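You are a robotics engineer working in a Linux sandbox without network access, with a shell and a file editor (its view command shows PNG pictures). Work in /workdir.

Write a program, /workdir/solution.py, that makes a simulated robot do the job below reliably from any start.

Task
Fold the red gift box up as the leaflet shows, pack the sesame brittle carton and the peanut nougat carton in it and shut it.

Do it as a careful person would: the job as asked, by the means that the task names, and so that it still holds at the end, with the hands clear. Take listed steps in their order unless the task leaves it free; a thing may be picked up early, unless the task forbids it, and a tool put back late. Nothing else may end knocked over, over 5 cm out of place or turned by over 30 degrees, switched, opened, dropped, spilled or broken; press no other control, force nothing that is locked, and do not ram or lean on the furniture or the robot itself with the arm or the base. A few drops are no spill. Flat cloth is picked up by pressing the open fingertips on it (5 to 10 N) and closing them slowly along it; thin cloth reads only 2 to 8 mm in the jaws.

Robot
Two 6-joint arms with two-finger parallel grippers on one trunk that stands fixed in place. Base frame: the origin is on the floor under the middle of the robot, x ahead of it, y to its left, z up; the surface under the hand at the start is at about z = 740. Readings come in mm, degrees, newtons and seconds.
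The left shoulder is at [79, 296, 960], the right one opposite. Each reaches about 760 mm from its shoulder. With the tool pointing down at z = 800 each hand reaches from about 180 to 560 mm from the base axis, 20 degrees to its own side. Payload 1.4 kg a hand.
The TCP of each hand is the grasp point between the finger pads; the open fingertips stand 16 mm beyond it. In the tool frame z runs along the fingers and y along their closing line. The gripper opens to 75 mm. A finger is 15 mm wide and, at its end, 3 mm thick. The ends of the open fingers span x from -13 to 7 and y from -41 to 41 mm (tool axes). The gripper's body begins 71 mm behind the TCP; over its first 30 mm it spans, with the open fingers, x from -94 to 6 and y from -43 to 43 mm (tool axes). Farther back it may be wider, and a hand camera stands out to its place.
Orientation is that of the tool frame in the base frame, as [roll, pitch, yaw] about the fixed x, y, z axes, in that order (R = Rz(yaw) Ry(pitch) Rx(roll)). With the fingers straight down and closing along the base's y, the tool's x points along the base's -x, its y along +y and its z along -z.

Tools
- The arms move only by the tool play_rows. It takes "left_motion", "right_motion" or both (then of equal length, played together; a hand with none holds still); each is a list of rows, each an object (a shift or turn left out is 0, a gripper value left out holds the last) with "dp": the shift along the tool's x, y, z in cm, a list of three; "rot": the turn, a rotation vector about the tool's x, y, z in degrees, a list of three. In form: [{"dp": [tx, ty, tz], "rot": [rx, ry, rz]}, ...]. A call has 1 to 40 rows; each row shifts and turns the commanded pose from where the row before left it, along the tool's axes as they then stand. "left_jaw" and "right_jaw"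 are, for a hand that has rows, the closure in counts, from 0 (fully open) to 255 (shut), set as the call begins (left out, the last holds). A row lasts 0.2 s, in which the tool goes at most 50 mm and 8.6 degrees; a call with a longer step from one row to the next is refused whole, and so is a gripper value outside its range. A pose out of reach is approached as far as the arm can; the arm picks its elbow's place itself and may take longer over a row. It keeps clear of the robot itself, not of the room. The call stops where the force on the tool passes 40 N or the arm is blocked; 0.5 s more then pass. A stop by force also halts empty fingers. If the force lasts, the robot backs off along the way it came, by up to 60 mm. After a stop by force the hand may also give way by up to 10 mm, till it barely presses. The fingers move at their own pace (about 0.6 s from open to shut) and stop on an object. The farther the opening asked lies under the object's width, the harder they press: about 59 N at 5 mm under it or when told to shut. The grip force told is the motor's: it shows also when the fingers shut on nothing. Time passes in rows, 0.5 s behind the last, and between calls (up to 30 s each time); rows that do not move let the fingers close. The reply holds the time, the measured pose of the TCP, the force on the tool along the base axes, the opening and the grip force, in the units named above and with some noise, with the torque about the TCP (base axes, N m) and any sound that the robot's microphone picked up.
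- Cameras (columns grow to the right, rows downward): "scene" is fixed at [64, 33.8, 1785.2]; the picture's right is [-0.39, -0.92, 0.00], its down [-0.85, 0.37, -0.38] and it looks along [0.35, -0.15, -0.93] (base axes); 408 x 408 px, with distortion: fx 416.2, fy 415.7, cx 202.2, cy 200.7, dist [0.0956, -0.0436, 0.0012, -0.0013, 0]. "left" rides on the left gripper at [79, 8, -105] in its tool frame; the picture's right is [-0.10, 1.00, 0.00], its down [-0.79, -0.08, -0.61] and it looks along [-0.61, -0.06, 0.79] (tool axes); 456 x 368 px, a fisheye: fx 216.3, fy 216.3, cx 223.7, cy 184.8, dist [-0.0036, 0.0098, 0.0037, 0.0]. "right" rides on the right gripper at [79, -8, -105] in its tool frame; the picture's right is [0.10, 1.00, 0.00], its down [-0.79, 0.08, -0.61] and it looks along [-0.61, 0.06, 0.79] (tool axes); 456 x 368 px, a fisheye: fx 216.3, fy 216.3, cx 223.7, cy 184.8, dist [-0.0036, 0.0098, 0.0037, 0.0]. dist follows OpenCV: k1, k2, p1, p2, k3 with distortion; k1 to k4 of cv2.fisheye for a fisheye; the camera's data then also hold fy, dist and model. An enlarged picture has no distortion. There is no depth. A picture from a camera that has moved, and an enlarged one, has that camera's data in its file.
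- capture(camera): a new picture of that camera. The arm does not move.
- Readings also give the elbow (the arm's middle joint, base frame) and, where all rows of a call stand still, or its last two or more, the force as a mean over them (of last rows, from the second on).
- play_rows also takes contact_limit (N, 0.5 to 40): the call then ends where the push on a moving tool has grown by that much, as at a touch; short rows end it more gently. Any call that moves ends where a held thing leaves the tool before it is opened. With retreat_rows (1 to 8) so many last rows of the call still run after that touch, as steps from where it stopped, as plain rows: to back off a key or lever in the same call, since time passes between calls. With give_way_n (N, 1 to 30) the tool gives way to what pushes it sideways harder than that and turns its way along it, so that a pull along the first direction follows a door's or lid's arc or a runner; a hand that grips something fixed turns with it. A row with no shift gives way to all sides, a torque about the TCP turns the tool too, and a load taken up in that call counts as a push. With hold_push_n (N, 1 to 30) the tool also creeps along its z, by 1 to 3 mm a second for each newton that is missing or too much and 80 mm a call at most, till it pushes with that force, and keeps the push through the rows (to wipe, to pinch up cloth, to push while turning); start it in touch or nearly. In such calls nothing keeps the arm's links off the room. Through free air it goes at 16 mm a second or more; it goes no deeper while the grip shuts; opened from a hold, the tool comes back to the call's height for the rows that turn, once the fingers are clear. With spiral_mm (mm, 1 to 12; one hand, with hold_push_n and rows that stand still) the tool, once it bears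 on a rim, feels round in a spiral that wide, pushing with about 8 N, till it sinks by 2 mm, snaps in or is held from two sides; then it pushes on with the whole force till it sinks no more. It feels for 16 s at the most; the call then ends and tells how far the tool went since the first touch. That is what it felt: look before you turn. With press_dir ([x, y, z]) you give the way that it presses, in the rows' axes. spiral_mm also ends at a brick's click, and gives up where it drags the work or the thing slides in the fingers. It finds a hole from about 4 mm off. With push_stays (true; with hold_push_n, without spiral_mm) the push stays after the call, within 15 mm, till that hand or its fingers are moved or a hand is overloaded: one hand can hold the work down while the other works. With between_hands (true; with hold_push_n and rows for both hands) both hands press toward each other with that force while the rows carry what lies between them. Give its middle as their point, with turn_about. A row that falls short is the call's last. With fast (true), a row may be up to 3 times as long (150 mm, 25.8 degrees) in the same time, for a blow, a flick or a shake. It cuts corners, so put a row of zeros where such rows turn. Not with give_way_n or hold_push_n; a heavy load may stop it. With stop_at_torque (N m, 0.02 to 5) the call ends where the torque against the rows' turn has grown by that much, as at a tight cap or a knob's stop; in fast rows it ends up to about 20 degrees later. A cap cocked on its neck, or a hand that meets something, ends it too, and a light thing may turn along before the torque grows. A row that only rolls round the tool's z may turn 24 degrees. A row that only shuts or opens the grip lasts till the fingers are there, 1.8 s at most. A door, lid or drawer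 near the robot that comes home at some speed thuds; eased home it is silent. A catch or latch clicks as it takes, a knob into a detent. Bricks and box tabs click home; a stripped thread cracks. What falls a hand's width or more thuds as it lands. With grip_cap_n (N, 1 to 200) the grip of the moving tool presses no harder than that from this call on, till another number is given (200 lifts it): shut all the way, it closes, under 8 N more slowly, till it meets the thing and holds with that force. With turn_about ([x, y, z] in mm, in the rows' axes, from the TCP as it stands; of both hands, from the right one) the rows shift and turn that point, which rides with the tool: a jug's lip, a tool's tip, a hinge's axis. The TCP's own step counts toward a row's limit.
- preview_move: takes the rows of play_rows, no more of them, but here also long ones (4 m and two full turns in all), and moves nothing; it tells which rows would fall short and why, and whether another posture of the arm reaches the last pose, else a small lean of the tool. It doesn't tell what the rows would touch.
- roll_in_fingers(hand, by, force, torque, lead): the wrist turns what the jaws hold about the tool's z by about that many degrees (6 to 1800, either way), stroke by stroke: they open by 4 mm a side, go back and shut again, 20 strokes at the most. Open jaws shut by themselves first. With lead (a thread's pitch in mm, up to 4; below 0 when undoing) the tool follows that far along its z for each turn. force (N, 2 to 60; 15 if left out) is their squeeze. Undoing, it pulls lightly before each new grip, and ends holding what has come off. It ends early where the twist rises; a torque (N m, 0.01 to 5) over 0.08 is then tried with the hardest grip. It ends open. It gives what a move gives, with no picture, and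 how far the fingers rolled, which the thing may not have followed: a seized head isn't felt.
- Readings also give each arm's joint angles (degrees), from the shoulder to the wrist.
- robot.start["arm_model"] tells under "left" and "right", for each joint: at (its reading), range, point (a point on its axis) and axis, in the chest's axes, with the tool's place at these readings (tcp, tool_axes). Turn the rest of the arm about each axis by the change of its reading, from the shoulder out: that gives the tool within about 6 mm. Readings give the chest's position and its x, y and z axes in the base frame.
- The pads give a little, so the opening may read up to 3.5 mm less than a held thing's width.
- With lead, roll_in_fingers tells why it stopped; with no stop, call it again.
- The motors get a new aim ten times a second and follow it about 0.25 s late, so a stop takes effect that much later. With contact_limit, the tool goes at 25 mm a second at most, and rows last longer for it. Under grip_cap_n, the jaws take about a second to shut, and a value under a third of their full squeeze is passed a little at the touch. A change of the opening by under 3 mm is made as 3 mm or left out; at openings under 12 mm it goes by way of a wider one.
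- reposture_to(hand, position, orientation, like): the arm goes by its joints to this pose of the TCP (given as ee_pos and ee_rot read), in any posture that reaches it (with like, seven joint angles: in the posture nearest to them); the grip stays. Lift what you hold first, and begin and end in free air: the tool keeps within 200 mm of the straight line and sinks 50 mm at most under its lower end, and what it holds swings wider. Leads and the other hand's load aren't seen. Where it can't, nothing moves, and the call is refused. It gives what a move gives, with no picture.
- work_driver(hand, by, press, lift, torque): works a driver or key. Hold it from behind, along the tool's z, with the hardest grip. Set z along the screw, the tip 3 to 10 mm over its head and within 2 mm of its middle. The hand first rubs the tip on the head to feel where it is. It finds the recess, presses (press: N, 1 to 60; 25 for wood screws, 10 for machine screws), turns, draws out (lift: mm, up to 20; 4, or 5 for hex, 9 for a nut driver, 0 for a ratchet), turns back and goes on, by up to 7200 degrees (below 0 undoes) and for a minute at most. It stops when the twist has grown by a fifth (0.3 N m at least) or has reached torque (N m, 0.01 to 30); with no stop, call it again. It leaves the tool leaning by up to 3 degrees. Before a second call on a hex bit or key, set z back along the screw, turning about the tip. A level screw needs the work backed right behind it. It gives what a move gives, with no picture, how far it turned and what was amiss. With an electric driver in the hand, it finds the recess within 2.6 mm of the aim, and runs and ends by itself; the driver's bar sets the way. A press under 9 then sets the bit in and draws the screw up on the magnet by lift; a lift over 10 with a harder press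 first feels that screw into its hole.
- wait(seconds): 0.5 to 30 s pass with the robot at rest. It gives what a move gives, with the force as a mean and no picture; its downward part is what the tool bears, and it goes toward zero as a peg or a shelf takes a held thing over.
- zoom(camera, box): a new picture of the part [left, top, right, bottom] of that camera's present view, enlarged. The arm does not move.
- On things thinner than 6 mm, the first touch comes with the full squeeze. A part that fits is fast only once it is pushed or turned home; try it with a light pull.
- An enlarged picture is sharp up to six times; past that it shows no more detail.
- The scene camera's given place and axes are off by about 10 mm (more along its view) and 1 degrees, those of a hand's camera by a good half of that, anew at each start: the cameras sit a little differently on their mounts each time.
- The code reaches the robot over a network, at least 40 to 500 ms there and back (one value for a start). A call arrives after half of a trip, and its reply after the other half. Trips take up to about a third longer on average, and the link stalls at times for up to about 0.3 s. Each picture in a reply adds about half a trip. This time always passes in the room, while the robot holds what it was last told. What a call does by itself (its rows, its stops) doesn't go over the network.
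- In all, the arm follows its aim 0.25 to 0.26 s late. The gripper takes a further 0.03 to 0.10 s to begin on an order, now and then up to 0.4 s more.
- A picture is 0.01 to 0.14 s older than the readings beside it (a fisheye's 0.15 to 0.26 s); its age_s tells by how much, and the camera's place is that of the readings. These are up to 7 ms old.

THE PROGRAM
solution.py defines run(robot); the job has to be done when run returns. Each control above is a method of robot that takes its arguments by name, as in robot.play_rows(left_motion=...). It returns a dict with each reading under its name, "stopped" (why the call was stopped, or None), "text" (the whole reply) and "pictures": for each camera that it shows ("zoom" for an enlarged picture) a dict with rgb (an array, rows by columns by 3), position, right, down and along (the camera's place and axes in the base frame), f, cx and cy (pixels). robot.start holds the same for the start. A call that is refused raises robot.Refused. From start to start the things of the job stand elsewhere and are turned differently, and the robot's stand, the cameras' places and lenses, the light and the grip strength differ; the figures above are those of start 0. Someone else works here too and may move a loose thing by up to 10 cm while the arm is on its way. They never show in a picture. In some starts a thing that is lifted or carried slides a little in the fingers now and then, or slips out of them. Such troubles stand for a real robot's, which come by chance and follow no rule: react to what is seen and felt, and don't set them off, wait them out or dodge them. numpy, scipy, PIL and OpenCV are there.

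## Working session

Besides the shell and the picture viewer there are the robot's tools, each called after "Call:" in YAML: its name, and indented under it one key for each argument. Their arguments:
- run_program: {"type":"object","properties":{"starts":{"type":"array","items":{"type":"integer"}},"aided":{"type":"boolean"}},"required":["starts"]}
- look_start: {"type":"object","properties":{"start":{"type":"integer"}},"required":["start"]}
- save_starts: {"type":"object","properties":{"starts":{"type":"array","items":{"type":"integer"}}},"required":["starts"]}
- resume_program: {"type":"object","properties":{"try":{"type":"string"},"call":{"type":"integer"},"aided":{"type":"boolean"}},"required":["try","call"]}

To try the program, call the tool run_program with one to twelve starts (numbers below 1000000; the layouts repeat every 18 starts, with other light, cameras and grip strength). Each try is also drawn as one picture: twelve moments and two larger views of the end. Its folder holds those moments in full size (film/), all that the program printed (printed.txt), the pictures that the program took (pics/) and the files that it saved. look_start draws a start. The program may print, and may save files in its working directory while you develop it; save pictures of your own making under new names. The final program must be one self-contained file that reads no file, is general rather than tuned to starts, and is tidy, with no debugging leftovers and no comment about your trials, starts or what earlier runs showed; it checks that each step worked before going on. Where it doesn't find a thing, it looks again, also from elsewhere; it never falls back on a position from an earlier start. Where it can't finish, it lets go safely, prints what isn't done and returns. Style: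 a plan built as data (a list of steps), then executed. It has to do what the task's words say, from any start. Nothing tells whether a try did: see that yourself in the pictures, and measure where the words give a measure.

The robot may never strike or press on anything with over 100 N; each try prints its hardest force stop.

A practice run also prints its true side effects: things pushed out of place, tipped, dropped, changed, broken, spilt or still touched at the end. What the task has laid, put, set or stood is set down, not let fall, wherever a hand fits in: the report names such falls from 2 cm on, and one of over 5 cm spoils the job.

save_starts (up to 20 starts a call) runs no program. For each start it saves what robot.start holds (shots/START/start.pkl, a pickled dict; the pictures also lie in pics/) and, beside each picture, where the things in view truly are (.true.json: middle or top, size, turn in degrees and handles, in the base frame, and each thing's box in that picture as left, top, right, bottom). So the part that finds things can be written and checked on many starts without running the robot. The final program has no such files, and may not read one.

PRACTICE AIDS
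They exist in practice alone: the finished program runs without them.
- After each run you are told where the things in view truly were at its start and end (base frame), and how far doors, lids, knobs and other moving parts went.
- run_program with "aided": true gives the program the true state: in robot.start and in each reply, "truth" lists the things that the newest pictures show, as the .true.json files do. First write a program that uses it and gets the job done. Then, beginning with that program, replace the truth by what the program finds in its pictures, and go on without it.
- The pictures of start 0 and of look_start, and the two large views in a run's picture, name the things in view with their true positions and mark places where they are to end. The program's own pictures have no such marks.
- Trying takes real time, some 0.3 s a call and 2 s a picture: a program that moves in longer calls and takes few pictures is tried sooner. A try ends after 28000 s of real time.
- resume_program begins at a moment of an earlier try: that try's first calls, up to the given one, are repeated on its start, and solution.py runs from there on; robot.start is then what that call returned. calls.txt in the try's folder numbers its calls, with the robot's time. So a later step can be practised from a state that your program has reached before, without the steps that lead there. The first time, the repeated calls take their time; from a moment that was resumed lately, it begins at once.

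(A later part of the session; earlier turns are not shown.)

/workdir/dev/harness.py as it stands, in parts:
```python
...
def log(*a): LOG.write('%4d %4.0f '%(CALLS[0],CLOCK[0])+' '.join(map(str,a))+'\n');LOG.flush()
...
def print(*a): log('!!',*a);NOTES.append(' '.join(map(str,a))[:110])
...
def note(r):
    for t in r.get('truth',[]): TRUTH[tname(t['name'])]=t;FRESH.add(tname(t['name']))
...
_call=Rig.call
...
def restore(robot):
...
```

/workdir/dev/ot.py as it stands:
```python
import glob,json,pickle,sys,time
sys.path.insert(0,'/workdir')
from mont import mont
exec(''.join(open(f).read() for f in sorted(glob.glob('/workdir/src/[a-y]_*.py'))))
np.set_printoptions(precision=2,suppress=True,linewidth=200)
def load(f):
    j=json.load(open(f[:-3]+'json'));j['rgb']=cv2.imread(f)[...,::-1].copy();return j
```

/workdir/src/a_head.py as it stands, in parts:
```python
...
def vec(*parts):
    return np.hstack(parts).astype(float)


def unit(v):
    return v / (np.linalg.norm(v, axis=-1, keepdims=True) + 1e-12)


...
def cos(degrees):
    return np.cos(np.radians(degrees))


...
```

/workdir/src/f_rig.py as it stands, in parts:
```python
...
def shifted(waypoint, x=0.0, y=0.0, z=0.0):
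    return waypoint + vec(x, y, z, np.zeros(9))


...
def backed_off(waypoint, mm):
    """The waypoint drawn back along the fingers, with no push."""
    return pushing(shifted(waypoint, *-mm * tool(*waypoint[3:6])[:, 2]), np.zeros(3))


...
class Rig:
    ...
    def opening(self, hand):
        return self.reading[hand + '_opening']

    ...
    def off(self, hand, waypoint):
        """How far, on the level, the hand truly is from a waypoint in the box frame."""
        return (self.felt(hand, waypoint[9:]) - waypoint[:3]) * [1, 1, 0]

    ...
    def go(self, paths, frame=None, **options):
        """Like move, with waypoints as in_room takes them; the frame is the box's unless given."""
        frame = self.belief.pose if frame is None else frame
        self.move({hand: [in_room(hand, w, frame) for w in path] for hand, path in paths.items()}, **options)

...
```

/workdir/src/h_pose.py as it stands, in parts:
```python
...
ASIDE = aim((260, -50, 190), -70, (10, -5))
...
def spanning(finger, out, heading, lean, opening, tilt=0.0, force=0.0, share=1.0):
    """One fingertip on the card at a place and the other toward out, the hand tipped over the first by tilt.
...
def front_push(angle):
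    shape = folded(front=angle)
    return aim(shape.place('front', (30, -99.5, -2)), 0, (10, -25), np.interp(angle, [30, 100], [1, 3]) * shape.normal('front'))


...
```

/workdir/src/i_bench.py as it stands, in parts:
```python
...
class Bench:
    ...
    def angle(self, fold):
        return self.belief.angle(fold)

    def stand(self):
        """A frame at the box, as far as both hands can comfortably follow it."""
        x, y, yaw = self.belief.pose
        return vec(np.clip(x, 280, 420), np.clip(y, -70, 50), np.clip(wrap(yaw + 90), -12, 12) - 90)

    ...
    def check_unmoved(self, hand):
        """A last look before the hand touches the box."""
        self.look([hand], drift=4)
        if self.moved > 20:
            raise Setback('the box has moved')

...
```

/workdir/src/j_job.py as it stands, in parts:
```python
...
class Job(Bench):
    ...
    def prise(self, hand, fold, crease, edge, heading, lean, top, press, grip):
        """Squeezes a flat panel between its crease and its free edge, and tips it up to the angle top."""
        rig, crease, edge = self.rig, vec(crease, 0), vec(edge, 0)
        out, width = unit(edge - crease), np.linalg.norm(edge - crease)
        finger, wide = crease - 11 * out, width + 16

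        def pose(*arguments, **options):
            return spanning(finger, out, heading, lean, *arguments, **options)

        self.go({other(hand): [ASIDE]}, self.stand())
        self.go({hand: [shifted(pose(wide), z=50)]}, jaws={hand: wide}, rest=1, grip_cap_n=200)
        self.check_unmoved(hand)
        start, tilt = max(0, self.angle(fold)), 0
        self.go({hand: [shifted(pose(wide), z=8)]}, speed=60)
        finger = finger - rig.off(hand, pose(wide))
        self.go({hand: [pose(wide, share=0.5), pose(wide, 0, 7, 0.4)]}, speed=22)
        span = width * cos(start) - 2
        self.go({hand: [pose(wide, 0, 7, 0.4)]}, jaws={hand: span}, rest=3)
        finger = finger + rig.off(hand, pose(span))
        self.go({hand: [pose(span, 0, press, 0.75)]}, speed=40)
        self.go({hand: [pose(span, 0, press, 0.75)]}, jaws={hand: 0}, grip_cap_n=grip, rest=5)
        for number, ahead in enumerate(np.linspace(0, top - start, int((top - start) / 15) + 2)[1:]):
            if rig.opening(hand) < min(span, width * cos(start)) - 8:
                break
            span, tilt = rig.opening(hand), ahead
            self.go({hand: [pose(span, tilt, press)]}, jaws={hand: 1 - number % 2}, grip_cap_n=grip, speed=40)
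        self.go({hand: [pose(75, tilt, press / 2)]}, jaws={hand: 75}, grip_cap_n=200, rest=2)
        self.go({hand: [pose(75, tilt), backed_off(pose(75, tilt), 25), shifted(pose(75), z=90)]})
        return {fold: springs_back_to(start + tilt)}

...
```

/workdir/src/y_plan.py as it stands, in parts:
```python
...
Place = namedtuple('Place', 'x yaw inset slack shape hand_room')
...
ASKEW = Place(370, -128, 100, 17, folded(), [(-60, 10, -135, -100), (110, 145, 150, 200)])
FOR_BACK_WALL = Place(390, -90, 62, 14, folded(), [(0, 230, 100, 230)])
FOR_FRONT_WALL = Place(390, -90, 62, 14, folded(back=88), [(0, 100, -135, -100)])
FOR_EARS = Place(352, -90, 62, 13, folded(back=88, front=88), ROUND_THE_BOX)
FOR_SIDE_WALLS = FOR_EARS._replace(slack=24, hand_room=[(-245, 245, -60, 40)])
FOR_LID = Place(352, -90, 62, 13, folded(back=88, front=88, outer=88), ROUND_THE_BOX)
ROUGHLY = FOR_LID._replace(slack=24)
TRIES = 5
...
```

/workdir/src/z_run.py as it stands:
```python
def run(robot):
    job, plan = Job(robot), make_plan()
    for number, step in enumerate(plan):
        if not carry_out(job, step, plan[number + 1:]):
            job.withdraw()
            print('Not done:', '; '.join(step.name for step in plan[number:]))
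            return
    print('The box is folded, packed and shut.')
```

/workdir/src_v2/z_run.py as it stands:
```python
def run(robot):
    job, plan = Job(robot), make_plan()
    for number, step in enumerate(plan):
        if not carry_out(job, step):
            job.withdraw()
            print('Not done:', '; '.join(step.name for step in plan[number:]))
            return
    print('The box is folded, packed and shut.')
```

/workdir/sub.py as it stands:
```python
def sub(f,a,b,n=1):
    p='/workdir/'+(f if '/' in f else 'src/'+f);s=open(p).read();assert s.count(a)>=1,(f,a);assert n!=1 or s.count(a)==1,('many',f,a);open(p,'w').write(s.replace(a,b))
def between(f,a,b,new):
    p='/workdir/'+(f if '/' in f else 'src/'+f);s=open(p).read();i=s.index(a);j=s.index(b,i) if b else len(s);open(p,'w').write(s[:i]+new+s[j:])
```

```bash
cd /workdir && cat dev/harness.py; cat build.py; cat dev/m1.py; cat lg.sh
```

```text
import pickle,base64,zlib,time,traceback,sys
np.set_printoptions(precision=1,suppress=True,linewidth=200)
JOINTS=False;TRUTH={};FRESH=set();CALLS=[0];LOOKS=[];LOG=open('log.txt','w');CLOCK=[0];NOTES=[]
def log(*a): LOG.write('%4d %4.0f '%(CALLS[0],CLOCK[0])+' '.join(map(str,a))+'\n');LOG.flush()
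_print=print
def print(*a): log('!!',*a);NOTES.append(' '.join(map(str,a))[:110])
def tname(n): return n.replace('red gift box ','').replace(' wall top',' top').replace(' wall','').replace('lid wing','wing').replace(' flap','').replace(' carton','')
def note(r):
    for t in r.get('truth',[]): TRUTH[tname(t['name'])]=t;FRESH.add(tname(t['name']))
def caller():
    f=sys._getframe(2);o=[]
    while f:
        if f.f_code.co_name not in('go','move','<dictcomp>','<listcomp>','call','jaws','shot','carry_out','run','both','look','hlook') and 'self' in f.f_locals and isinstance(f.f_locals['self'],Bench): o.append('%s:%d'%(f.f_code.co_name,f.f_lineno))
        f=f.f_back
    return '<'.join(o[:2])
_call=Rig.call
def call(self,control,**kw):
    r=_call(self,control,**kw);CALLS[0]+=1;CLOCK[0]=r.get('clock',CLOCK[0])
    if control=='play_rows': FRESH.clear()
    note(r)
    if control=='play_rows':
        extra=[l[:160] for l in r['text'].split('\n') if l and not l.startswith(('left_','right_','clock','chest','left joints','right joints','stops so far'))]
        s=''
        for h in HANDS:
            if h+'_motion' in kw:
                w=self.present(h);R=turn(UP,self.belief.yaw);d=self.felt(h)*[1 if h=='right' else -1,1,1]-self.belief.to_box(w[:3])
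                s+=' %s%s d%s F%s o%.1f%s'%(h[0],self.belief.to_box(w[:3]).round().astype(int),d.round().astype(int),(vec(r[h+'_force'])@R).round().astype(int),r[h+'_opening'],' g%.0f'%r[h+'_grip_force'] if r[h+'_grip_force']>1.5 else '')
        log('  mv',caller(),s,r['stopped'] or '',extra or '')
        if PEEK and any(p in caller() for p in PEEK):
            r2=_call(self,'capture',camera='scene');CALLS[0]+=1;note(r2);log('     peek',tangles(),tbox(),*[(h[0],self.joints(h).round(),self.planned[h].round()) for h in HANDS if h+'_motion' in kw and JOINTS])
    return r
Rig.call=call
def short(n): return ''.join(w[0] for w in n.split()) if ' ' in n else n
def tangles(): return ' '.join(short(n)+'=%.0f'%TRUTH[n]['now'] for n in FOLDS if n in FRESH and abs(TRUTH[n]['now'])>0.7 and abs(TRUTH[n]['now']-90)>2.6)
def tbox():
    t=TRUTH.get('red gift box');return '' if 'red gift box' not in FRESH else '(%d %d %d%s)'%(*t['centre'][:2],t['yaw'],' tilt %d'%t['tilt'] if t['tilt'] else '')
def cmp(b):
    o=[]
    for n in FOLDS:
        a=b.angle(n);t=TRUTH[n]['now'] if n in FRESH else None
        if (t is not None and abs(t-a)>3) or(abs(a)>2 and abs(a-90)>3): o.append(short(n)+'=%.0f'%a+('' if t is None else '/%.0f'%t)+('*' if t is not None and abs(t-a)>5 else ''))
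    return ' '.join(o)
_shot=Rig.shot
def shot(self,camera,box=None):
    s=_shot(self,camera,box);s.call=CALLS[0];return s
Rig.shot=shot
def meta(s): return dict(call=s.call,camera=s.camera,mount=s.mount,play=s.play,q=s.q,lead=s.lead)
_match=match_box
def match_box(belief,shots,drift):
    rec=dict(mean=belief.mean.copy(),cov=belief.cov.copy(),drift=drift,shots=[meta(s) for s in shots],truth={n:TRUTH[n] for n in FRESH})
    share=_match(belief,shots,drift);LOOKS.append(rec);rec['after']=belief.mean.copy()
    log('  look',caller(),''.join(s.camera[0] for s in shots),'%.2f'%share,belief.pose,tbox(),cmp(belief));return share
_seek=seek_carton
def seek_carton(shots,name,table):
    r=_seek(shots,name,table);t=TRUTH.get(name) if name in FRESH or len(shots)>2 else None
    if 'check_cartons'in caller()[:14] and not(r and t and np.linalg.norm(r[0][:2]-t['centre'][:2])>25): return r
    log('  carton',caller(),name[:6],len(shots),r and(r[0],r[1][2]),t and(t['centre'],t['yaw'],t['tilt']));return r
def flat(o): return {k:v for k,v in o.__dict__.items() if k not in('rig','belief','arms','robot','go','table','place','shots')}
def checkpoint(job,k):
    rig=job.rig;d=flat(rig);d['reading']={k:v for k,v in rig.reading.items() if k not in('pictures','truth')}
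    pickle.dump(dict(step=k,calls=CALLS[0],rig=d,belief=flat(rig.belief),arms={h:flat(a) for h,a in rig.arms.items()},job=flat(job),table=job.table.__dict__),open('ck_%02d.pkl'%k,'wb'))
def restore(robot):
    global UNTIL
    _,UNTIL,state=min(STATES,key=lambda s:np.abs(vec(robot.start['left_joint angles'],robot.start['right_joint angles'])-s[0]).sum())
    d=pickle.loads(zlib.decompress(base64.b64decode(state)))
    rig=Rig.__new__(Rig);rig.__dict__.update(d['rig']);rig.robot=robot;rig.__dict__.setdefault('clicks',0);rig.arms={}
    for h in HANDS: a=rig.arms[h]=Arm.__new__(Arm);a.__dict__.update(d['arms'][h])
    b=rig.belief=Belief.__new__(Belief);b.__dict__.update(d['belief']);b.arms=rig.arms;b.__dict__.setdefault('free',np.ones(len(FOLDS),bool))
    for h in HANDS: rig.arms[h].error=b.mean[b.ARM[h]]
    job=Job.__new__(Job);job.__dict__.update(d['job']);job.rig,job.belief,job.go=rig,b,rig.go;job.shots=[];job.__dict__.setdefault('packed',set(CARTONS[:max(0,d['step']-14)]))
    job.table=Table.__new__(Table);job.table.__dict__.update(d['table']);CALLS[0]=d['calls'];note(robot.start);T=job.table
    if T.free.shape[1]==235: T.free,T.top=[np.pad(np.pad(a,((0,0),(40,0)),mode='edge'),((0,0),(0,5))) for a in(T.free,T.top)]
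    return job,d['step']
def run(robot):
    note(robot.start);job,k0=restore(robot) if STATES and robot.start['clock']>1 else(Job(robot),0);plan=make_plan();k=k0;ok=True;t0=time.time()
    try:
        for k in range(k0,min(len(plan),UNTIL)):
            step=plan[k];log('STEP',k,step.name);n=[0]
            def counted(job,act=step.action):
                n[0]+=1
                if n[0]>1: NOTES.append('again %d'%k);log('!! again',step.name)
                return act(job)
            ok=carry_out(job,step._replace(action=counted),plan[k+1:])
            if not ok: job.withdraw();break
            checkpoint(job,k+1)
            if k==0: log('table',job.table.front,job.table.back);cv2.imwrite('map.png',np.dstack([job.table.free*255]*2+[job.table.top*255])[::-1,::-1])
            if step.name in globals().get('AFTER',{}): AFTER[step.name](job)
    except Exception: ok=False;log(traceback.format_exc());NOTES.append(traceback.format_exc()[-300:])
    pickle.dump((LOOKS,{h:a.__dict__ for h,a in job.rig.arms.items()}),open('looks.pkl','wb'))
    log('END',ok,k);_print('OK' if ok else 'FAILED','step',k,'t=%.0f real=%.0f'%(CLOCK[0],time.time()-t0),' | '.join(NOTES)[:700])
import sys,glob,base64,zlib,pickle,argparse
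a=argparse.ArgumentParser();a.add_argument('mode');a.add_argument('--ck',default='');a.add_argument('--until',type=int,default=99);a.add_argument('--peek',default='');a.add_argument('--extra');a=a.parse_args()
s=''.join(open(f).read() for f in sorted(glob.glob('/workdir/src/[a-y]_*.py')))
if a.mode=='final': s+=open('/workdir/src/z_run.py').read()
else:
    cks=[]
    for c in filter(None,a.ck.split(',')):
        r,k=c.split(':');k,*u=k.split('-');f=glob.glob('/workdir/runs/%s/ck_%02d.pkl'%(r,int(k)))[0];ck=open(f,'rb').read();d=pickle.loads(ck);print('resume',f.split('/')[-2],'call',d['calls'])
        R=d['rig']['reading'];cks.append((list(map(float,list(R['left_joint angles'])+list(R['right_joint angles']))),int(u[0]) if u else a.until,base64.b64encode(zlib.compress(ck))))
    s+='UNTIL=%d;PEEK=%r\nSTATES=%r\n'%(a.until,[p for p in a.peek.split(',') if p],cks)
    s+=open('/workdir/dev/harness.py').read()
    for e in filter(None,(a.extra or '').split(',')): s+=open('/workdir/dev/%s.py'%e).read()
compile(s,'solution.py','exec');open('/workdir/solution.py','w').write(s)
def run(robot):
    job,k=restore(robot);rig=job.rig;job.place=ABOUT_NEAR
    if k==19: return lid_trial(job)
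    def J(c,cap,rest=5):
        r=_call(rig,'play_rows',right_motion=[{}]*rest,right_jaw=c,grip_cap_n=cap);return '%d/%d:%.1f,%.0f'%(c,cap,r['right_opening'],r['right_grip_force'])
    try:
        job.pinch_front_wall('right')
        for seq in [[(255,5),(255,5),(252,5),(255,5),(255,200),(252,200),(255,200),(255,6),(255,6)]]*4+[[(c,200) for c in(245,248,250,251,252,253,254,255)]]*2+[[(c,200),(c,200)] for c in(250,251,252,253,254,252,253)]+[[(255,200),(255,6),(255,6)]]*5+[[(235,200),(255,5),(255,5)]]*4+[[(c,6),(c,6)] for c in (252,252,253,253,250,250)]:
            J(173,200,4);log(' '.join(J(*s) for s in seq))
    except Exception: log(traceback.format_exc())
def lid_trial(job):
    try:
        e=job.shut_lid();job.watch();job.look(drift=4,expect=e)
    except Exception: log(traceback.format_exc())
#!/bin/bash
# lg.sh RUN from-step [to-step]
f=runs/$1/log.txt
awk -v a=$2 -v b=${3:-$2} '$3=="STEP"{s=$4} s>=a&&s<=b' $f | sed -E 's/^ *([0-9]+) +[0-9]+ +/\1 /; s/<[a-z_]+:[0-9]+//; s/mv //; s/\[ +/[/g; s/  +/ /g; s/np.float64//g; s/array//g; s/\(the readings are from.*//; s/; the commanded pose.*//' | cut -c1-${W:-170}
```

```bash
cd /workdir && cat > dev/n1.py <<'E'
def prise_trial(self,first,second,cap,mode,top,share=0.75,press=18,fold='front',hand='right',crease=(-24,-53.5),edge=(-24,-111.8),heading=0,lean=12):
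    rig, crease, edge = self.rig, vec(crease, 0), vec(edge, 0)
    out, width = unit(edge - crease), np.linalg.norm(edge - crease)
    finger, wide = crease - 11 * out, width + 16
    o=[]
    def say(): o.append('%.1fg%.0f'%(rig.opening(hand),rig.reading[hand+'_grip_force']))
    def peek(): note(_call(rig,'capture',camera='scene'));CALLS[0]+=1;o.append('(%.0f)'%TRUTH[fold]['now'])
    def pose(*arguments, **options):
        return spanning(finger, out, heading, lean, *arguments, **options)
    self.go({hand: [shifted(pose(wide), z=50)]}, jaws={hand: wide}, rest=1, grip_cap_n=200)
    self.check_unmoved(hand)
    start, tilt = max(0, self.angle(fold)), 0
    self.go({hand: [shifted(pose(wide), z=8)]}, speed=60)
    finger = finger - rig.off(hand, pose(wide))
    self.go({hand: [pose(wide, share=0.5), pose(wide, 0, 7, 0.4)]}, speed=22)
    span = width * cos(start) + first
    self.go({hand: [pose(wide, 0, 7, 0.4)]}, jaws={hand: span}, rest=3);say()
    finger = finger + rig.off(hand, pose(span))
    self.go({hand: [pose(span, 0, press, share)]}, speed=40)
    self.go({hand: [pose(span, 0, press, share)]}, jaws={hand: span+second if second else 0}, grip_cap_n=cap, rest=5);say()
    for number, ahead in enumerate([6,12] if top<15 else np.linspace(0, top - start, int((top - start) / 15) + 2)[1:]):
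        span, tilt = rig.opening(hand), ahead
        self.go({hand: [pose(span, tilt, press)]}, speed=40, **(dict(jaws={hand: 1 - number % 2}, grip_cap_n=cap) if mode=='cap' else {}));say()
        if top>15 or number: peek()
    self.go({hand: [pose(75, tilt, press / 2)]}, jaws={hand: 75}, grip_cap_n=200, rest=2)
    self.go({hand: [pose(75, tilt), backed_off(pose(75, tilt), 25), shifted(pose(75), z=90)]})
    peek();log('TRIAL',first,second,cap,mode,share,' '.join(o))
def run(robot):
    job,k=restore(robot);job.loose=['front']
    try:
        job.go({'left': [ASIDE]}, job.stand())
        for v in [(-2,0,7,'cap',12),(-2,-3.3,10,'cap',12),(1,-3.3,10,'cap',12),(1,-3.3,10,'pos',12),(-2,-3.3,10,'pos',12),(1,-4.5,12,'pos',12,1.0),(1,0,7,'cap',12,1.0),(1,-3.3,10,'cap',12,1.0),(1,-4.5,12,'pos',52,1.0)]:
            prise_trial(job,*v)
    except Exception: log(traceback.format_exc())
E
python3 build.py dev --ck 075_start6:3,075_start17:3,075_start5:3,075_start16:3 --extra n1
```

```text
resume 075_start6 call 181
resume 075_start17 call 198
resume 075_start5 call 180
resume 075_start16 call 208
```

Call:
resume_program:
  try: "075_start6"
  call: 181
  aided: true

```text
start 6: the program ran to its end; ended at 546 s after 123 calls; force stops 0; side effects: none; picture: runs/076_start6/film.png
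truly, at the start (base frame, mm): red gift box middle [289.0, -189.0, 741.0], turned -97.0 degrees; sesame brittle carton middle [291.0, 102.0, 749.0], turned 45.0 degrees; red gift box inside top [293.0, -190.0, 742.0], turned -97.0 degrees; peanut nougat carton middle [467.0, 106.0, 749.0], turned 11.0 degrees; purple lead middle [322.0, 400.0, 742.0]; green lead middle [322.0, 290.0, 742.0]; purple flat plug middle [441.0, 422.0, 745.0], turned -90.0 degrees; purple round plug middle [442.0, 378.0, 746.0], turned -90.0 degrees; red gift box back wall middle [371.0, -199.0, 741.0], turned to -0.0 degrees (shut 90.0, open 0.0); red gift box right back ear middle [357.0, -298.0, 741.0], turned to 0.0 degrees (shut 90.0, open 0.0); red gift box right outer wall middle [276.0, -296.0, 741.0], turned to -0.0 degrees (shut 90.0, open 0.0); green flat plug middle [441.0, 312.0, 745.0], turned -90.0 degrees; red gift box right wall top middle [272.0, -327.0, 741.0], turned to 0.0 degrees (shut 90.0, open 0.0); red gift box lid middle [452.0, -210.0, 741.0], turned to -0.0 degrees (shut 90.0, open 0.0); red gift box front wall middle [208.0, -179.0, 741.0], turned to 0.0 degrees (shut 90.0, open 0.0); red gift box left back ear middle [382.0, -101.0, 741.0], turned to 0.0 degrees (shut 90.0, open 0.0)
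truly, at the end (base frame, mm): red gift box middle [364.0, -6.0, 741.0], turned -127.0 degrees; sesame brittle carton middle [255.0, 472.0, 751.0], turned -120.0 degrees; red gift box inside top [368.0, -8.0, 742.0], turned -127.0 degrees; peanut nougat carton middle [342.0, 456.0, 752.0], turned 46.0 degrees; red gift box front wall middle [301.0, 42.0, 752.0], turned to 22.8 degrees (shut 90.0, open 0.0); red gift box left front ear middle [361.0, 121.0, 752.0], turned to 0.6 degrees (shut 90.0, open 0.0); red gift box left outer wall middle [429.0, 80.0, 741.0], turned to 0.3 degrees (shut 90.0, open 0.0); red gift box right front ear middle [242.0, -38.0, 752.0], turned to 0.4 degrees (shut 90.0, open 0.0); red gift box left wall top middle [448.0, 105.0, 741.0], turned to 0.1 degrees (shut 90.0, open 0.0); red gift box right outer wall middle [300.0, -92.0, 741.0], turned to 0.2 degrees (shut 90.0, open 0.0); red gift box left inner wall middle [466.0, 129.0, 742.0], turned to -0.1 degrees (shut 90.0, open 0.0); red gift box back wall middle [430.0, -56.0, 741.0], turned to -0.2 degrees (shut 90.0, open 0.0); green round plug middle [442.0, 268.0, 746.0], turned -90.0 degrees; green lead middle [322.0, 290.0, 742.0]; red gift box left back ear middle [489.0, 25.0, 741.0], turned to 0.5 degrees (shut 90.0, open 0.0); green flat plug middle [441.0, 312.0, 745.0], turned -90.0 degrees
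truly, parts that move: red gift box back wall turns from 90 (shut) to 0 (open) degrees: -0 at the start, -0.3 to -0 on the way, -0.2 at the end; red gift box right back ear turns from 90 (shut) to 0 (open) degrees: 0 at the start, 0 to 0.4 on the way, 0.4 at the end; red gift box right outer wall turns from 90 (shut) to 0 (open) degrees: -0 at the start, -0 to 0.3 on the way, 0.2 at the end; red gift box right wall top turns from 90 (shut) to 0 (open) degrees: 0 at the start, 0 to 0.2 on the way, 0 at the end; red gift box lid turns from 90 (shut) to 0 (open) degrees: -0 at the start, -0 to 0.2 on the way, 0.1 at the end; red gift box front wall turns from 90 (shut) to 0 (open) degrees: 0 at the start, 0 to 51.4 on the way, 22.8 at the end; red gift box left back ear turns from 90 (shut) to 0 (open) degrees: 0 at the start, 0 to 0.5 on the way, 0.5 at the end; red gift box left outer wall turns from 90 (shut) to 0 (open) degrees: -0 at the start, -0.1 to 0.4 on the way, 0.3 at the end
```

Call:
resume_program:
  try: "075_start17"
  call: 198
  aided: true

```text
start 17: the program ran to its end; ended at 461 s after 47 calls; force stops 0; side effects: gift box front is still touched; picture: runs/077_start17/film.png
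truly, at the start (base frame, mm): red gift box middle [289.0, -119.0, 741.0], turned -109.0 degrees; sesame brittle carton middle [324.0, 192.0, 749.0], turned -29.0 degrees; red gift box inside top [293.0, -120.0, 742.0], turned -109.0 degrees; peanut nougat carton middle [545.0, 104.0, 749.0], turned 67.0 degrees; purple lead middle [322.0, 400.0, 742.0]; purple flat plug middle [441.0, 422.0, 745.0], turned -90.0 degrees; purple round plug middle [442.0, 378.0, 746.0], turned -90.0 degrees; red gift box right outer wall middle [253.0, -220.0, 741.0], turned to -0.0 degrees (shut 90.0, open 0.0); red gift box back wall middle [367.0, -146.0, 741.0], turned to -0.0 degrees (shut 90.0, open 0.0); red gift box right back ear middle [332.0, -239.0, 741.0], turned to 0.0 degrees (shut 90.0, open 0.0); red gift box right wall top middle [243.0, -249.0, 741.0], turned to 0.0 degrees (shut 90.0, open 0.0); red gift box front wall middle [211.0, -91.0, 741.0], turned to 0.0 degrees (shut 90.0, open 0.0); red gift box right front ear middle [179.0, -185.0, 741.0], turned to -0.0 degrees (shut 90.0, open 0.0); red gift box right inner wall middle [232.0, -278.0, 741.0], turned to 0.0 degrees (shut 90.0, open 0.0); red gift box left outer wall middle [325.0, -17.0, 741.0], turned to -0.0 degrees (shut 90.0, open 0.0); red gift box left back ear middle [398.0, -52.0, 741.0], turned to 0.0 degrees (shut 90.0, open 0.0)
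truly, at the end (base frame, mm): red gift box middle [380.0, -15.0, 741.0], turned -127.0 degrees; sesame brittle carton middle [310.0, 440.0, 751.0], turned -1.0 degrees; red gift box inside top [383.0, -18.0, 742.0], turned -127.0 degrees; peanut nougat carton middle [618.0, 147.0, 749.0], turned 148.0 degrees; red gift box front wall middle [315.0, 35.0, 741.0], turned to -0.0 degrees (shut 90.0, open 0.0); red gift box left front ear middle [376.0, 113.0, 741.0], turned to 0.3 degrees (shut 90.0, open 0.0); red gift box left outer wall middle [445.0, 70.0, 741.0], turned to 0.2 degrees (shut 90.0, open 0.0); red gift box right front ear middle [256.0, -45.0, 741.0], turned to 0.6 degrees (shut 90.0, open 0.0); red gift box left wall top middle [464.0, 95.0, 741.0], turned to 0.1 degrees (shut 90.0, open 0.0); red gift box right outer wall middle [315.0, -101.0, 741.0], turned to 0.3 degrees (shut 90.0, open 0.0); red gift box left inner wall middle [483.0, 120.0, 741.0], turned to 0.0 degrees (shut 90.0, open 0.0); red gift box back wall middle [446.0, -65.0, 741.0], turned to 0.0 degrees (shut 90.0, open 0.0); red gift box left back ear middle [505.0, 15.0, 741.0], turned to 0.1 degrees (shut 90.0, open 0.0); red gift box right wall top middle [296.0, -126.0, 741.0], turned to 0.1 degrees (shut 90.0, open 0.0); green round plug middle [442.0, 268.0, 746.0], turned -90.0 degrees; red gift box right back ear middle [384.0, -143.0, 741.0], turned to 0.4 degrees (shut 90.0, open 0.0)
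truly, parts that move: red gift box right outer wall turns from 90 (shut) to 0 (open) degrees: -0 at the start, -0 to 0.5 on the way, 0.3 at the end; red gift box back wall turns from 90 (shut) to 0 (open) degrees: -0 at the start, -0.4 to 0.1 on the way, 0 at the end; red gift box right back ear turns from 90 (shut) to 0 (open) degrees: 0 at the start, 0 to 0.4 on the way, 0.4 at the end; red gift box right wall top turns from 90 (shut) to 0 (open) degrees: 0 at the start, 0 to 0.3 on the way, 0.1 at the end; red gift box front wall turns from 90 (shut) to 0 (open) degrees: 0 at the start, 0 to 12.7 on the way, -0 at the end; red gift box right front ear turns from 90 (shut) to 0 (open) degrees: -0 at the start, -0 to 0.6 on the way, 0.6 at the end; red gift box right inner wall turns from 90 (shut) to 0 (open) degrees: 0 at the start, 0 to 0.1 on the way, 0.1 at the end; red gift box left outer wall turns from 90 (shut) to 0 (open) degrees: -0 at the start, -0.1 to 0.3 on the way, 0.2 at the end
```

```bash
cd /workdir; grep -h -E "TRIAL|Error|Setback" runs/07[67]*/log.txt | cut -c11-200
```

```text
TRIAL -2 0 7 cap 0.75 56.8g3 46.9g6 46.9g6 45.5g0 (0) (0)
TRIAL -2 -3.3 10 cap 0.75 56.8g4 52.8g2 51.2g13 51.2g13 (12) (0)
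TRIAL 1 -3.3 10 cap 0.75 59.4g3 56.4g6 56.4g6 53.8g9 (12) (0)
TRIAL 1 -3.3 10 pos 0.75 60.1g2 57.1g0 57.1g0 56.8g0 (0) (0)
TRIAL -2 -3.3 10 pos 0.75 56.8g5 53.1g3 53.1g3 53.1g3 (11) (0)
TRIAL 1 -4.5 12 pos 1.0 59.4g3 56.4g6 56.4g5 56.1g5 (11) (0)
TRIAL 1 0 7 cap 1.0 59.4g2 56.8g10 56.8g9 56.8g8 (11) (0)
TRIAL 1 -3.3 10 cap 1.0 59.7g1 56.8g6 54.1g8 54.1g8 (12) (0)
TRIAL 1 -4.5 12 pos 1.0 59.4g3 56.8g8 56.8g7 (12) 56.4g6 (26) 56.1g4 (39) 53.8g0 (51) (23)
TRIAL -2 0 7 cap 0.75 57.0g2 50.8g7 50.8g6 50.8g5 (13) (0)
TRIAL -2 -3.3 10 cap 0.75 55.1g5 52.4g0 50.2g11 50.2g11 (12) (0)
TRIAL 1 -3.3 10 cap 0.75 59.4g3 58.3g10 58.1g9 57.8g8 (12) (0)
Setback(f'a move fell short ({reply["stopped"] or "out of reach"})')
.Setback: a move fell short (stopped in row 6 (right hand): the held thing left the tool; the commanded pose is now the measured one)
```

```bash
cd /workdir && python3 - <<'E'
from sub import *
sub('j_job.py','''        span = width * cos(start) - 2
        self.go({hand: [pose(wide, 0, 7, 0.4)]}, jaws={hand: span}, rest=3)
        finger = finger + rig.off(hand, pose(span))
        self.go({hand: [pose(span, 0, press, 0.75)]}, speed=40)
        self.go({hand: [pose(span, 0, press, 0.75)]}, jaws={hand: 0}, grip_cap_n=grip, rest=5)
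''','''        span = width * cos(start) + 1
        self.go({hand: [pose(wide, 0, 7, 0.4)]}, jaws={hand: span}, rest=3)
        finger = finger + rig.off(hand, pose(span))
        self.go({hand: [pose(span, 0, press, 0.9)]}, speed=40, may_slide=True)
        self.go({hand: [pose(span, 0, press, 0.9)]}, jaws={hand: span - 3.3}, grip_cap_n=grip, rest=4, may_slide=True)
''')
sub('j_job.py','''grip_cap_n=grip, speed=40)
        self.go({hand: [pose(75, tilt, press / 2)]}''','''grip_cap_n=grip, speed=40, may_slide=True)
        self.go({hand: [pose(75, tilt, press / 2)]}''')
E
grep -h -B3 "robot's body" runs/075_start4/log.txt | cut -c1-420 | head -12; grep -h -B4 "robot's body" runs/075_start5/log.txt | cut -c1-420 | head -12;  grep -h -B4 "robot's body" runs/075_start15/log.txt | cut -c1-420 | head -12; cat dev/dry2.sh; cat dev/dry2.py 2>/dev/null | head -60
```

```text
 279  475   mv pin:1569<raise_front_wall:1670  l[-179   -5   11] d[ 0 -2 -1] F[-1  0  2] o75.0  
 280  478   mv pin:1570<raise_front_wall:1670  l[-174   -5    4] d[-5 -3  1] F[-2 -4 26] o74.8  
 281  478   look check_unmoved:1234<raise_front_wall:1671 r 0.98 [380.9  -6.7 268.5] (375 -7 -92) front=21 back=84 lid=-19 lbe=-17/-16 rbe=-17 rw=22/23
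 282  480   mv raise_front_wall:1672  r[  30 -119    9] d[22 -5 69] F[ 3 -1  1] o0.0 g38  ["right hand out of reach, approached as far as the arm can: row 8 (row 8: the arm would meet the robot's body; short by 3.0 mm and 0.0 degrees)"]
--
 295  497   mv pin:1569<raise_front_wall:1670  l[-179   -5   11] d[ 0 -1 -1] F[-1  1  2] o75.0  
 296  500   mv pin:1570<raise_front_wall:1670  l[-174   -5    4] d[-3 -3  1] F[-2 -4 25] o74.8  
 297  500   look check_unmoved:1234<raise_front_wall:1671 r 0.99 [380.4  -6.1 268.6] (375 -7 -92) front=21 back=84 lid=-19 lbe=-16/-16 rbe=-17 rw=22/23
 298  502   mv raise_front_wall:1672  r[  30 -119    9] d[20 -5 68] F[2 0 0] o0.0 g43  ["right hand out of reach, approached as far as the arm can: row 9 (row 9: the arm would meet the robot's body; short by 23.0 mm and 0.0 degrees)"]
--
 311  519   mv pin:1569<raise_front_wall:1670  l[-179   -5   11] d[-2 -3 -2] F[0 1 2] o75.0  
 312  522   mv pin:1570<raise_front_wall:1670  l[-174   -5    4] d[-5 -2  1] F[-1 -3 24] o75.0  
 472  836   mv roll_over:1756<lock_side_wall:1765  r[ 68 -20  20] d[-1 -2 -3] F[0 0 3] o25.7  
 473  838   mv press_tabs_home:1730<lock_side_wall:1767  r[ 76 -20  20] d[-3 -1 -2] F[-4  2  0] o5.5 g58  
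 474  839   mv press_tabs_home:1736<lock_side_wall:1767  r[ 76 -20  18] d[-3 -1  0] F[-1 -1  2] o6.2 g10  
 475  841   mv press_tabs_home:1736<lock_side_wall:1767  r[ 76 -20  18] d[-2 -2 -3] F[ 0  0 11] o6.2 g9  
 476  842   mv press_tabs_home:1736<lock_side_wall:1767  r[ 76 -20  18] d[-2 -2 -3] F[-1  0 10] o6.2 g10  ["right hand out of reach, approached as far as the arm can: row 3 (row 3: the arm would meet the robot's body; short by 4.0 mm and 1.0 degrees)"]
 445 1014   mv roll_over:1756<lock_side_wall:1765  l[-68 -20  20] d[ 0 -3 -5] F[-2 -1  1] o26.2  
 446 1016   mv press_tabs_home:1730<lock_side_wall:1767  l[-76 -20  20] d[ 0 -2 -4] F[ 4  1 -1] o5.6 g60  
 447 1018   mv press_tabs_home:1736<lock_side_wall:1767  l[-76 -20  16] d[ 2 -2 -2] F[2 0 5] o6.3 g10  
 448 1021   mv press_tabs_home:1736<lock_side_wall:1767  l[-76 -20  16] d[ 1 -4 -4] F[ 1 -1 10] o6.3 g10  
 449 1022   mv press_tabs_home:1736<lock_side_wall:1767  l[-76 -20  16] d[ 1 -4 -4] F[ 2  0 11] o6.3 g10  ["left hand out of reach, approached as far as the arm can: row 2 (row 2: the arm would meet the robot's body; short by 5.0 mm and 1.0 degrees)"]
--
 469 1062   mv roll_over:1756<lock_side_wall:1765  l[-68 -20  20] d[-6 -7 -7] F[0 0 2] o25.5  
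 470 1064   mv press_tabs_home:1730<lock_side_wall:1767  l[-76 -20  20] d[-2 -5 -4] F[ 3  1 -2] o5.2 g59  
 471 1065   mv press_tabs_home:1736<lock_side_wall:1767  l[-76 -20  16] d[-1 -5 -2] F[-1 -2  3] o6.3 g11  
 472 1068   mv press_tabs_home:1736<lock_side_wall:1767  l[-76 -20  16] d[ 0 -7 -6] F[ 1 -1 10] o6.3 g11  
 473 1069   mv press_tabs_home:1736<lock_side_wall:1767  l[-76 -20  16] d[ 0 -7 -6] F[ 1 -1 10] o6.3 g11  ["left hand out of reach, approached as far as the arm can: row 1 (row 1: the arm would meet the robot's body; short by 4.0 mm and 1.0 degrees)"]
--
python3 dev/dry.py $1 "${@:2}" | sed -E 's/(; )?[lr] (tip|finger)\/[a-z ]+=-?[0-9]+@[a-z_]+:[0-9]+//g' | grep -v '| $'
```

```bash
cd /workdir && cat dev/dry.py; bash dev/dry2.sh 381,-7,-92 "raise the front"; bash dev/dry2.sh 338,0,-90 roll; grep -h "table" runs/075_*/log.txt | cut -c11-60 | tr '\n' ';'
```

```text
exec(open('/workdir/dev/ot.py').read());exec(open('/workdir/dev/clear.py').read())
class Fake:
    start=pickle.load(open('/workdir/shots/14/start.pkl','rb'))
    class Refused(Exception): pass
LOG=[];OP={h:75 for h in HANDS};TH=[1.5]
def call(self,control,**k):
    for h in HANDS:
        if h+'_jaw' in k: OP[h]=max(TH[0],75*(1-k[h+'_jaw']/255))
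        self.reading[h+'_opening']=OP[h];self.reading[h+'_grip_force']=50
    self.clicks+=k.get('grip_cap_n')==7;self.reading['text']='click';self.reading['stopped']=None;return self.reading
Rig.call=call;Rig.start_afresh=lambda *a:None
_j=Rig.joints
Rig.joints=lambda s,h:s.planned[h] if h in s.planned else _j(s,h)
_row=Rig.step;CMD={h:{} for h in HANDS};ROWS={h:[] for h in HANDS}
def row(s,h,w,ro):
    r=_row(s,h,w,ro);ROWS[h].append(s.planned[h].copy());a=s.arms[h];q=s.planned[h];p,R,P,Z=a.chain(q);CMD[h][tuple(q)]=np.clip(q+np.cross(Z,p+R@w[9:]-P)@w[6:9]/STIFFNESS,*a.limits.T)
    if np.linalg.norm(r[0])>50 or np.linalg.norm(r[1])>8.6: print('   LONG ROW',h,np.round(w[:6]),np.linalg.norm(r[0]),np.linalg.norm(r[1]))
    return r
Rig.step=row
_move=Rig.move
def move(s,paths,**k):
    for h in HANDS: ROWS[h]=[]
    _move(s,paths,**k);n=max(map(len,ROWS.values()));f=sys._getframe(1)
    while f.f_code.co_name in('go','both','carry','jaws','<dictcomp>','attempt'): f=f.f_back
    for i in range(n): LOG.append(('%s:%d'%(f.f_code.co_name,f.f_lineno),{h:(ROWS[h][i] if ROWS[h] else s.planned[h],OP[h]) for h in HANDS},list(paths)))
Rig.move=move
def look(s,hands=HANDS,drift=2,expect=None,spread=1):
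    for f,a in(expect or {}).items(): s.belief.assume(f,a,1)
    s.moved=0;return [None]
Job.look=look;Rig.shot=lambda *a:None;Rig.learn_fingers=lambda *a:None;Belief.put_in_room=lambda *a:None
def dry(x,y,yaw,only=None,lim=6):
    job=Job(Fake);b=job.belief;g=job.rig;print('=== box',x,y,yaw)
    for h in HANDS: g.arms[h].error[:]=0
    b.mean[b.BOX]=x-40*(yaw==0),y,yaw or -94;job.watch();C={CARTONS[0]:vec(x+150,y+175,0),CARTONS[1]:vec(x+120,y+240,0)}
    job.cartons={n:(p,CARTON) for n,p in C.items()};globals()['seek_carton']=lambda s,n,t:(C[n],CARTON)
    def fc(n,shots=()): job.cartons[n]=(vec(x,y,0),CARTON);job.packed.add(n)
    job.find_carton=fc
    PLAN=make_plan()
    for st in PLAN[1:]:
        if only and not any(o in n.name for o in only for n in PLAN[PLAN.index(st):]): break
        LOG.clear();S0=b.shape;TH[0]=38 if 'pack' in st.name else 59 if 'lift the f' in st.name else 51 if 'lift a w' in st.name else 1.5
        try:
            if yaw==0:
                goal=vec(min(st.place.x,x+26*(st.place.yaw<-100)) if b.angle('back')<9 else st.place.x,y,st.place.yaw);goal[0]=max(goal[0],x-100+st.place.inset) if x>390 else goal[0]
                if np.abs(goal-b.pose).max()>1: job.drag(goal);b.mean[b.BOX]=goal;job.watch()
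            (b.assume('back',78,1) if 'roll the l' in st.name else 0);ex=st.action(job);job.watch();job.look(expect=ex)
        except Setback as e: print(st.name,'SETBACK',e);job.watch();continue
        if only and not any(o in st.name for o in only): continue
        S1=b.shape;W={}
        def put(k,v,tag):
            if v<W.get(k,(lim,))[0]: W[k]=(v,tag)
        for tag,Q,moving in LOG[::2]:
            Cl={h:cloud(g.arms[h],*Q[h],h) for h in HANDS};Cm={h:cloud(g.arms[h],CMD[h].get(tuple(Q[h][0]),Q[h][0]),Q[h][1],h) for h in HANDS}
            d=min(hand_gap(Cl['left'],Cl['right']),hand_gap(Cm['left'],Cm['right']));put('hands',d[0]-12,tag+'(%s-%s)'%d[1:])
            for h in moving: d=body_gap(Cm[h]);put(h[0]+' BODY',d[0]-20,tag+'(%s)'%d[1])
            for h in moving:
                q=Q[h][0];L=g.arms[h].limits;r=np.minimum(q-L[:,0],L[:,1]-q);put(h[0]+' J%d'%(1+r.argmin()),r.min(),tag);put(h[0]+' ELBOW-35',q[2]-35,tag);put(h[0]+' 70-LAG',70-np.linalg.norm(g.arms[h].chain(q)[0]-g.arms[h].chain(CMD[h].get(tuple(q),q))[0]),tag)
                A,B=box_gaps(Cl[h],b,S0,lim),box_gaps(Cl[h],b,S1,lim)
                for k in A:
                    if k in B: put(h[0]+' %s/%s'%k,max(A[k],B[k]),tag)
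        print(st.name,len(LOG),'|','; '.join('%s=%.0f@%s'%(k,*v) for k,v in W.items()),flush=True)
if __name__=='__main__':
    for a in sys.argv[1].split('/'): dry(*map(float,a.split(',')),only=sys.argv[2:])
=== box 381.0 -7.0 -92.0
raise the front wall 85 | r BODY=2@raise_front_wall:1672(plate)
=== box 338.0 0.0 -90.0
roll the left inner wall in 141 | ; l BODY=-0@bend:1580(cam)
roll the right inner wall in 90 | ; r BODY=0@bend:1580(cam); r plate/right wing=4@press_tabs_home:1743
table 128.0 584.0;table 236.0 700.0;table 176.0 776.0;table 132.0 568.8;table 180.0 632.0;table 148.0 632.0;table 232.0 716.0;table 188.0 776.0;table 232.0 680.0;
```

```bash
cd /workdir && sed -i 's/(10, -25)/(10, -20)/g' src/j_job.py src/h_pose.py && grep -n "(10, -20)" src/*.py | cut -c1-120; cat dev/ot.py | head -5; python3 build.py final; (bash dev/dry2.sh 386,-7,-92 "raise the front" & for x in 348 365 376 390; do bash dev/dry2.sh $x,0,-90 ear side roll pack wings tuck lid > /tmp/d$x.txt & done; wait; cat /tmp/d348.txt /tmp/d365.txt /tmp/d376.txt /tmp/d390.txt) | cut -c1-260
```

```text
src/h_pose.py:75:    return aim(shape.place('front', (30, -99.5, -2)), 0, (10, -20), np.interp(angle, [30, 100], [1, 3])
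src/j_job.py:125:        self.go({'right': [aim(at, 0, (10, -20)) for at in ((60, -122, 100), (30, -121, 40), (30, -119,
src/j_job.py:126:        self.go({'right': [aim((30, -107, 9), 0, (10, -20))] + [front_push(a) for a in range(35, 111, 1
src/j_job.py:129:        self.go({'right': [backed_off(front_push(a), 0) for a in (120, 100, 75)] + [aim((40, -80, 110),
import glob,json,pickle,sys,time
sys.path.insert(0,'/workdir')
from mont import mont
exec(''.join(open(f).read() for f in sorted(glob.glob('/workdir/src/[a-y]_*.py'))))
np.set_printoptions(precision=2,suppress=True,linewidth=200)
=== box 386.0 -7.0 -92.0
=== box 348.0 0.0 -90.0
fold the right front ear in 123 | r BODY=5@fold_ear:1691(cam); r plate/right wing=3@fold_ear:1691
fold the left front ear in 123 | l BODY=5@fold_ear:1691(cam)
roll the right inner wall in 90 | ; r plate/right wing=4@press_tabs_home:1743
fold the tuck 84 | ; r plate/right wing=2@fold_tuck:1828; r J3=0@fold_tuck:1830
=== box 365.0 0.0 -90.0
fold the right front ear in 123 | ; r plate/right wing=3@fold_ear:1691
roll the right inner wall in 90 | ; r plate/right wing=4@press_tabs_home:1743
fold the tuck 84 | ; r plate/right wing=2@fold_tuck:1828; r J3=2@fold_tuck:1830
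=== box 376.0 0.0 -90.0
fold the right front ear in 123 | ; r plate/right wing=3@fold_ear:1691
roll the right inner wall in 90 | ; r plate/right wing=4@press_tabs_home:1743
fold the tuck 84 | ; r plate/right wing=2@fold_tuck:1828; r J3=5@fold_tuck:1830
=== box 390.0 0.0 -90.0
lift the front wall SETBACK the right hand cannot reach [359.  19. 757. 264.  49. -14.]
fold the right front ear in 123 | ; r plate/right wing=3@fold_ear:1691
roll the right inner wall in 90 | ; r plate/right wing=4@press_tabs_home:1743
fold the tuck 84 | ; r J4=6@fold_tuck:1822; r plate/right wing=2@fold_tuck:1828
```

```bash
cd /workdir && python3 - <<'E'
from sub import *
sub('y_plan.py','''FOR_BACK_WALL = Place(390, -90, 62, 14,''','''FOR_BACK_WALL = Place(394, -90, 62, 14,''')
sub('y_plan.py','''FOR_FRONT_WALL = Place(390, -90, 62, 14,''','''FOR_FRONT_WALL = Place(396, -90, 62, 14,''')
sub('y_plan.py','''FOR_EARS = Place(352, -90, 62, 13,''','''FOR_EARS = Place(364, -90, 62, 13,''')
sub('y_plan.py','''FOR_EARS._replace(slack=24, hand_room''','''FOR_EARS._replace(x=368, slack=20, hand_room''')
sub('y_plan.py','''FOR_LID = Place(352, -90, 62, 13,''','''FOR_LID = Place(364, -90, 62, 14,''')
sub('y_plan.py','''FOR_LID._replace(slack=24)''','''FOR_LID._replace(x=368, slack=20)''')
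E
sed -i 's/def dry(x,y,yaw,only=None,lim=6)/def dry(x,y,yaw,only=None,lim=int(__import__("os").environ.get("LIM",6)))/' dev/dry.py; LIM=25 bash dev/dry2.sh 382,-7,-92 "raise the front" | cut -c1-300; W=250 ./lg.sh 075_start11 0 | head -30
```

```text
=== box 382.0 -7.0 -92.0
raise the front wall 85 | ; l 70-LAG=8@pin:1570; r BODY=10@raise_front_wall:1672(plate)
0 STEP 0 find the blank and the cartons
1 watch:1196 l[-200 -40 210] d[0 0 0] F[1 2 1] o74.9 r[200 -40 210] d[1 0 -2] F[-1 0 1] o74.9 
10 watch:1196 l[-190 10 190] d[1 1 1] F[1 2 1] o74.9 r[190 10 190] d[0 -1 1] F[0 2 0] o74.9 
19 learn_arms:1187 r[128 246 190] d[1 0 -2] F[3 0 -1] o74.9 
20 learn_arms:1189 l[211 -42 150] d[-40 11 -4] F[7 -2 -3] o74.9 
21 look learn_arms:1190 l 0.21 [587.8 -203.6 150.1] (559 -168 150) 
21 look learn_arms:1190 l 0.22 [589.5 -198.8 152.8] (559 -168 150) 
21 !! find the blank and the cartons: the box does not look as it should
21 !! again find the blank and the cartons
22 watch:1196 l[260 -195 210] d[0 -2 -1] F[-7 -1 2] o74.9 r[137 186 210] d[2 1 -3] F[2 2 -1] o74.9 
28 watch:1196 l[208 -200 190] d[0 0 -1] F[-5 -1 0] o74.9 r[92 162 190] d[1 0 1] F[-2 -1 1] o74.9 
33 learn_arms:1187 r[131 247 190] d[-1 -3 2] F[-3 -2 -1] o74.9 
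34 learn_arms:1189 l[213 -42 150] d[-38 13 0] F[8 -2 -4] o74.9 
35 look learn_arms:1190 l 0.18 [582.4 -191.7 153.2] (559 -168 150) 
35 look learn_arms:1190 l 0.18 [583.4 -190.7 154.2] (559 -168 150) 
35 !! find the blank and the cartons: the box does not look as it should
35 !! again find the blank and the cartons
36 watch:1196 l[262 -194 210] d[1 0 0] F[-5 0 2] o74.9 r[140 187 210] d[-1 -1 -2] F[2 2 -1] o74.9 
41 watch:1196 l[211 -200 190] d[0 -1 -2] F[-4 -1 0] o74.9 r[95 162 190] d[-1 0 2] F[-1 -1 0] o74.9 
46 learn_arms:1187 r[130 246 190] d[2 0 1] F[-3 -2 2] o74.9 
47 learn_arms:1189 l[213 -42 150] d[-51 14 -2] F[7 -2 -3] o74.9 
48 look learn_arms:1190 l 0.19 [588.8 -201.3 150.1] (559 -168 150) 
48 look learn_arms:1190 l 0.19 [587. -192.8 154.5] (559 -168 150) 
48 !! find the blank and the cartons: the box does not look as it should
48 !! again find the blank and the cartons
49 watch:1196 l[262 -194 210] d[5 -3 2] F[-5 0 2] o74.9 r[139 186 210] d[1 0 -2] F[1 2 -1] o74.9 
54 watch:1196 l[211 -200 190] d[0 -1 -2] F[-5 0 3] o74.9 r[95 161 190] d[0 0 0] F[-2 -2 0] o74.9 
59 learn_arms:1187 r[131 247 190] d[0 -1 1] F[-3 -2 1] o74.9 
60 learn_arms:1189 l[213 -42 150] d[-42 12 3] F[9 -2 -3] o74.9 
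61 look learn_arms:1190 l 0.16 [586.3 -197.8 150.3] (559 -168 150) 
```

```bash
cd /workdir && ls runs/075_start11/ runs/075_start11/film | head -40; sed -n 18,23p runs/075_start11/calls.txt | cut -c1-600; python3 - <<'E'
import json,glob
for f in sorted(glob.glob('/workdir/shots/11/pics/*scene*.true.json')):
    d=json.load(open(f))
    for t in (d if isinstance(d,list) else d.get('things',d)):
        if 'gift box ' not in t['name']: print(t['name'],t.get('centre') or t.get('top'),t.get('size'),t.get('yaw'))
E
```

```text
runs/075_start11/:
calls.txt
film
film.png
log.txt
looks.pkl
pics
printed.txt
solution.py

runs/075_start11/film:
00_0s.png
01_5s.png
02_17s.png
03_22s.png
04_29s.png
05_34s.png
06_45s.png
07_50s.png
08_57s.png
09_63s.png
10_74s.png
11_74s.png
18 10.7 s zoom
19 13.5 s play_rows
20 16.5 s play_rows
21 16.6 s capture
22 19.7 s play_rows
23 20.6 s reposture_to
red gift box [559.0, -168.0, 741.0] [156.0, 107.0, 2.0] 150.0
sesame brittle carton [372.0, 223.0, 749.0] [112.0, 40.0, 18.0] 133.0
peanut nougat carton [377.0, -1.0, 749.0] [112.0, 40.0, 18.0] 29.0
green lead [422.0, 340.0, 742.0] None None
```

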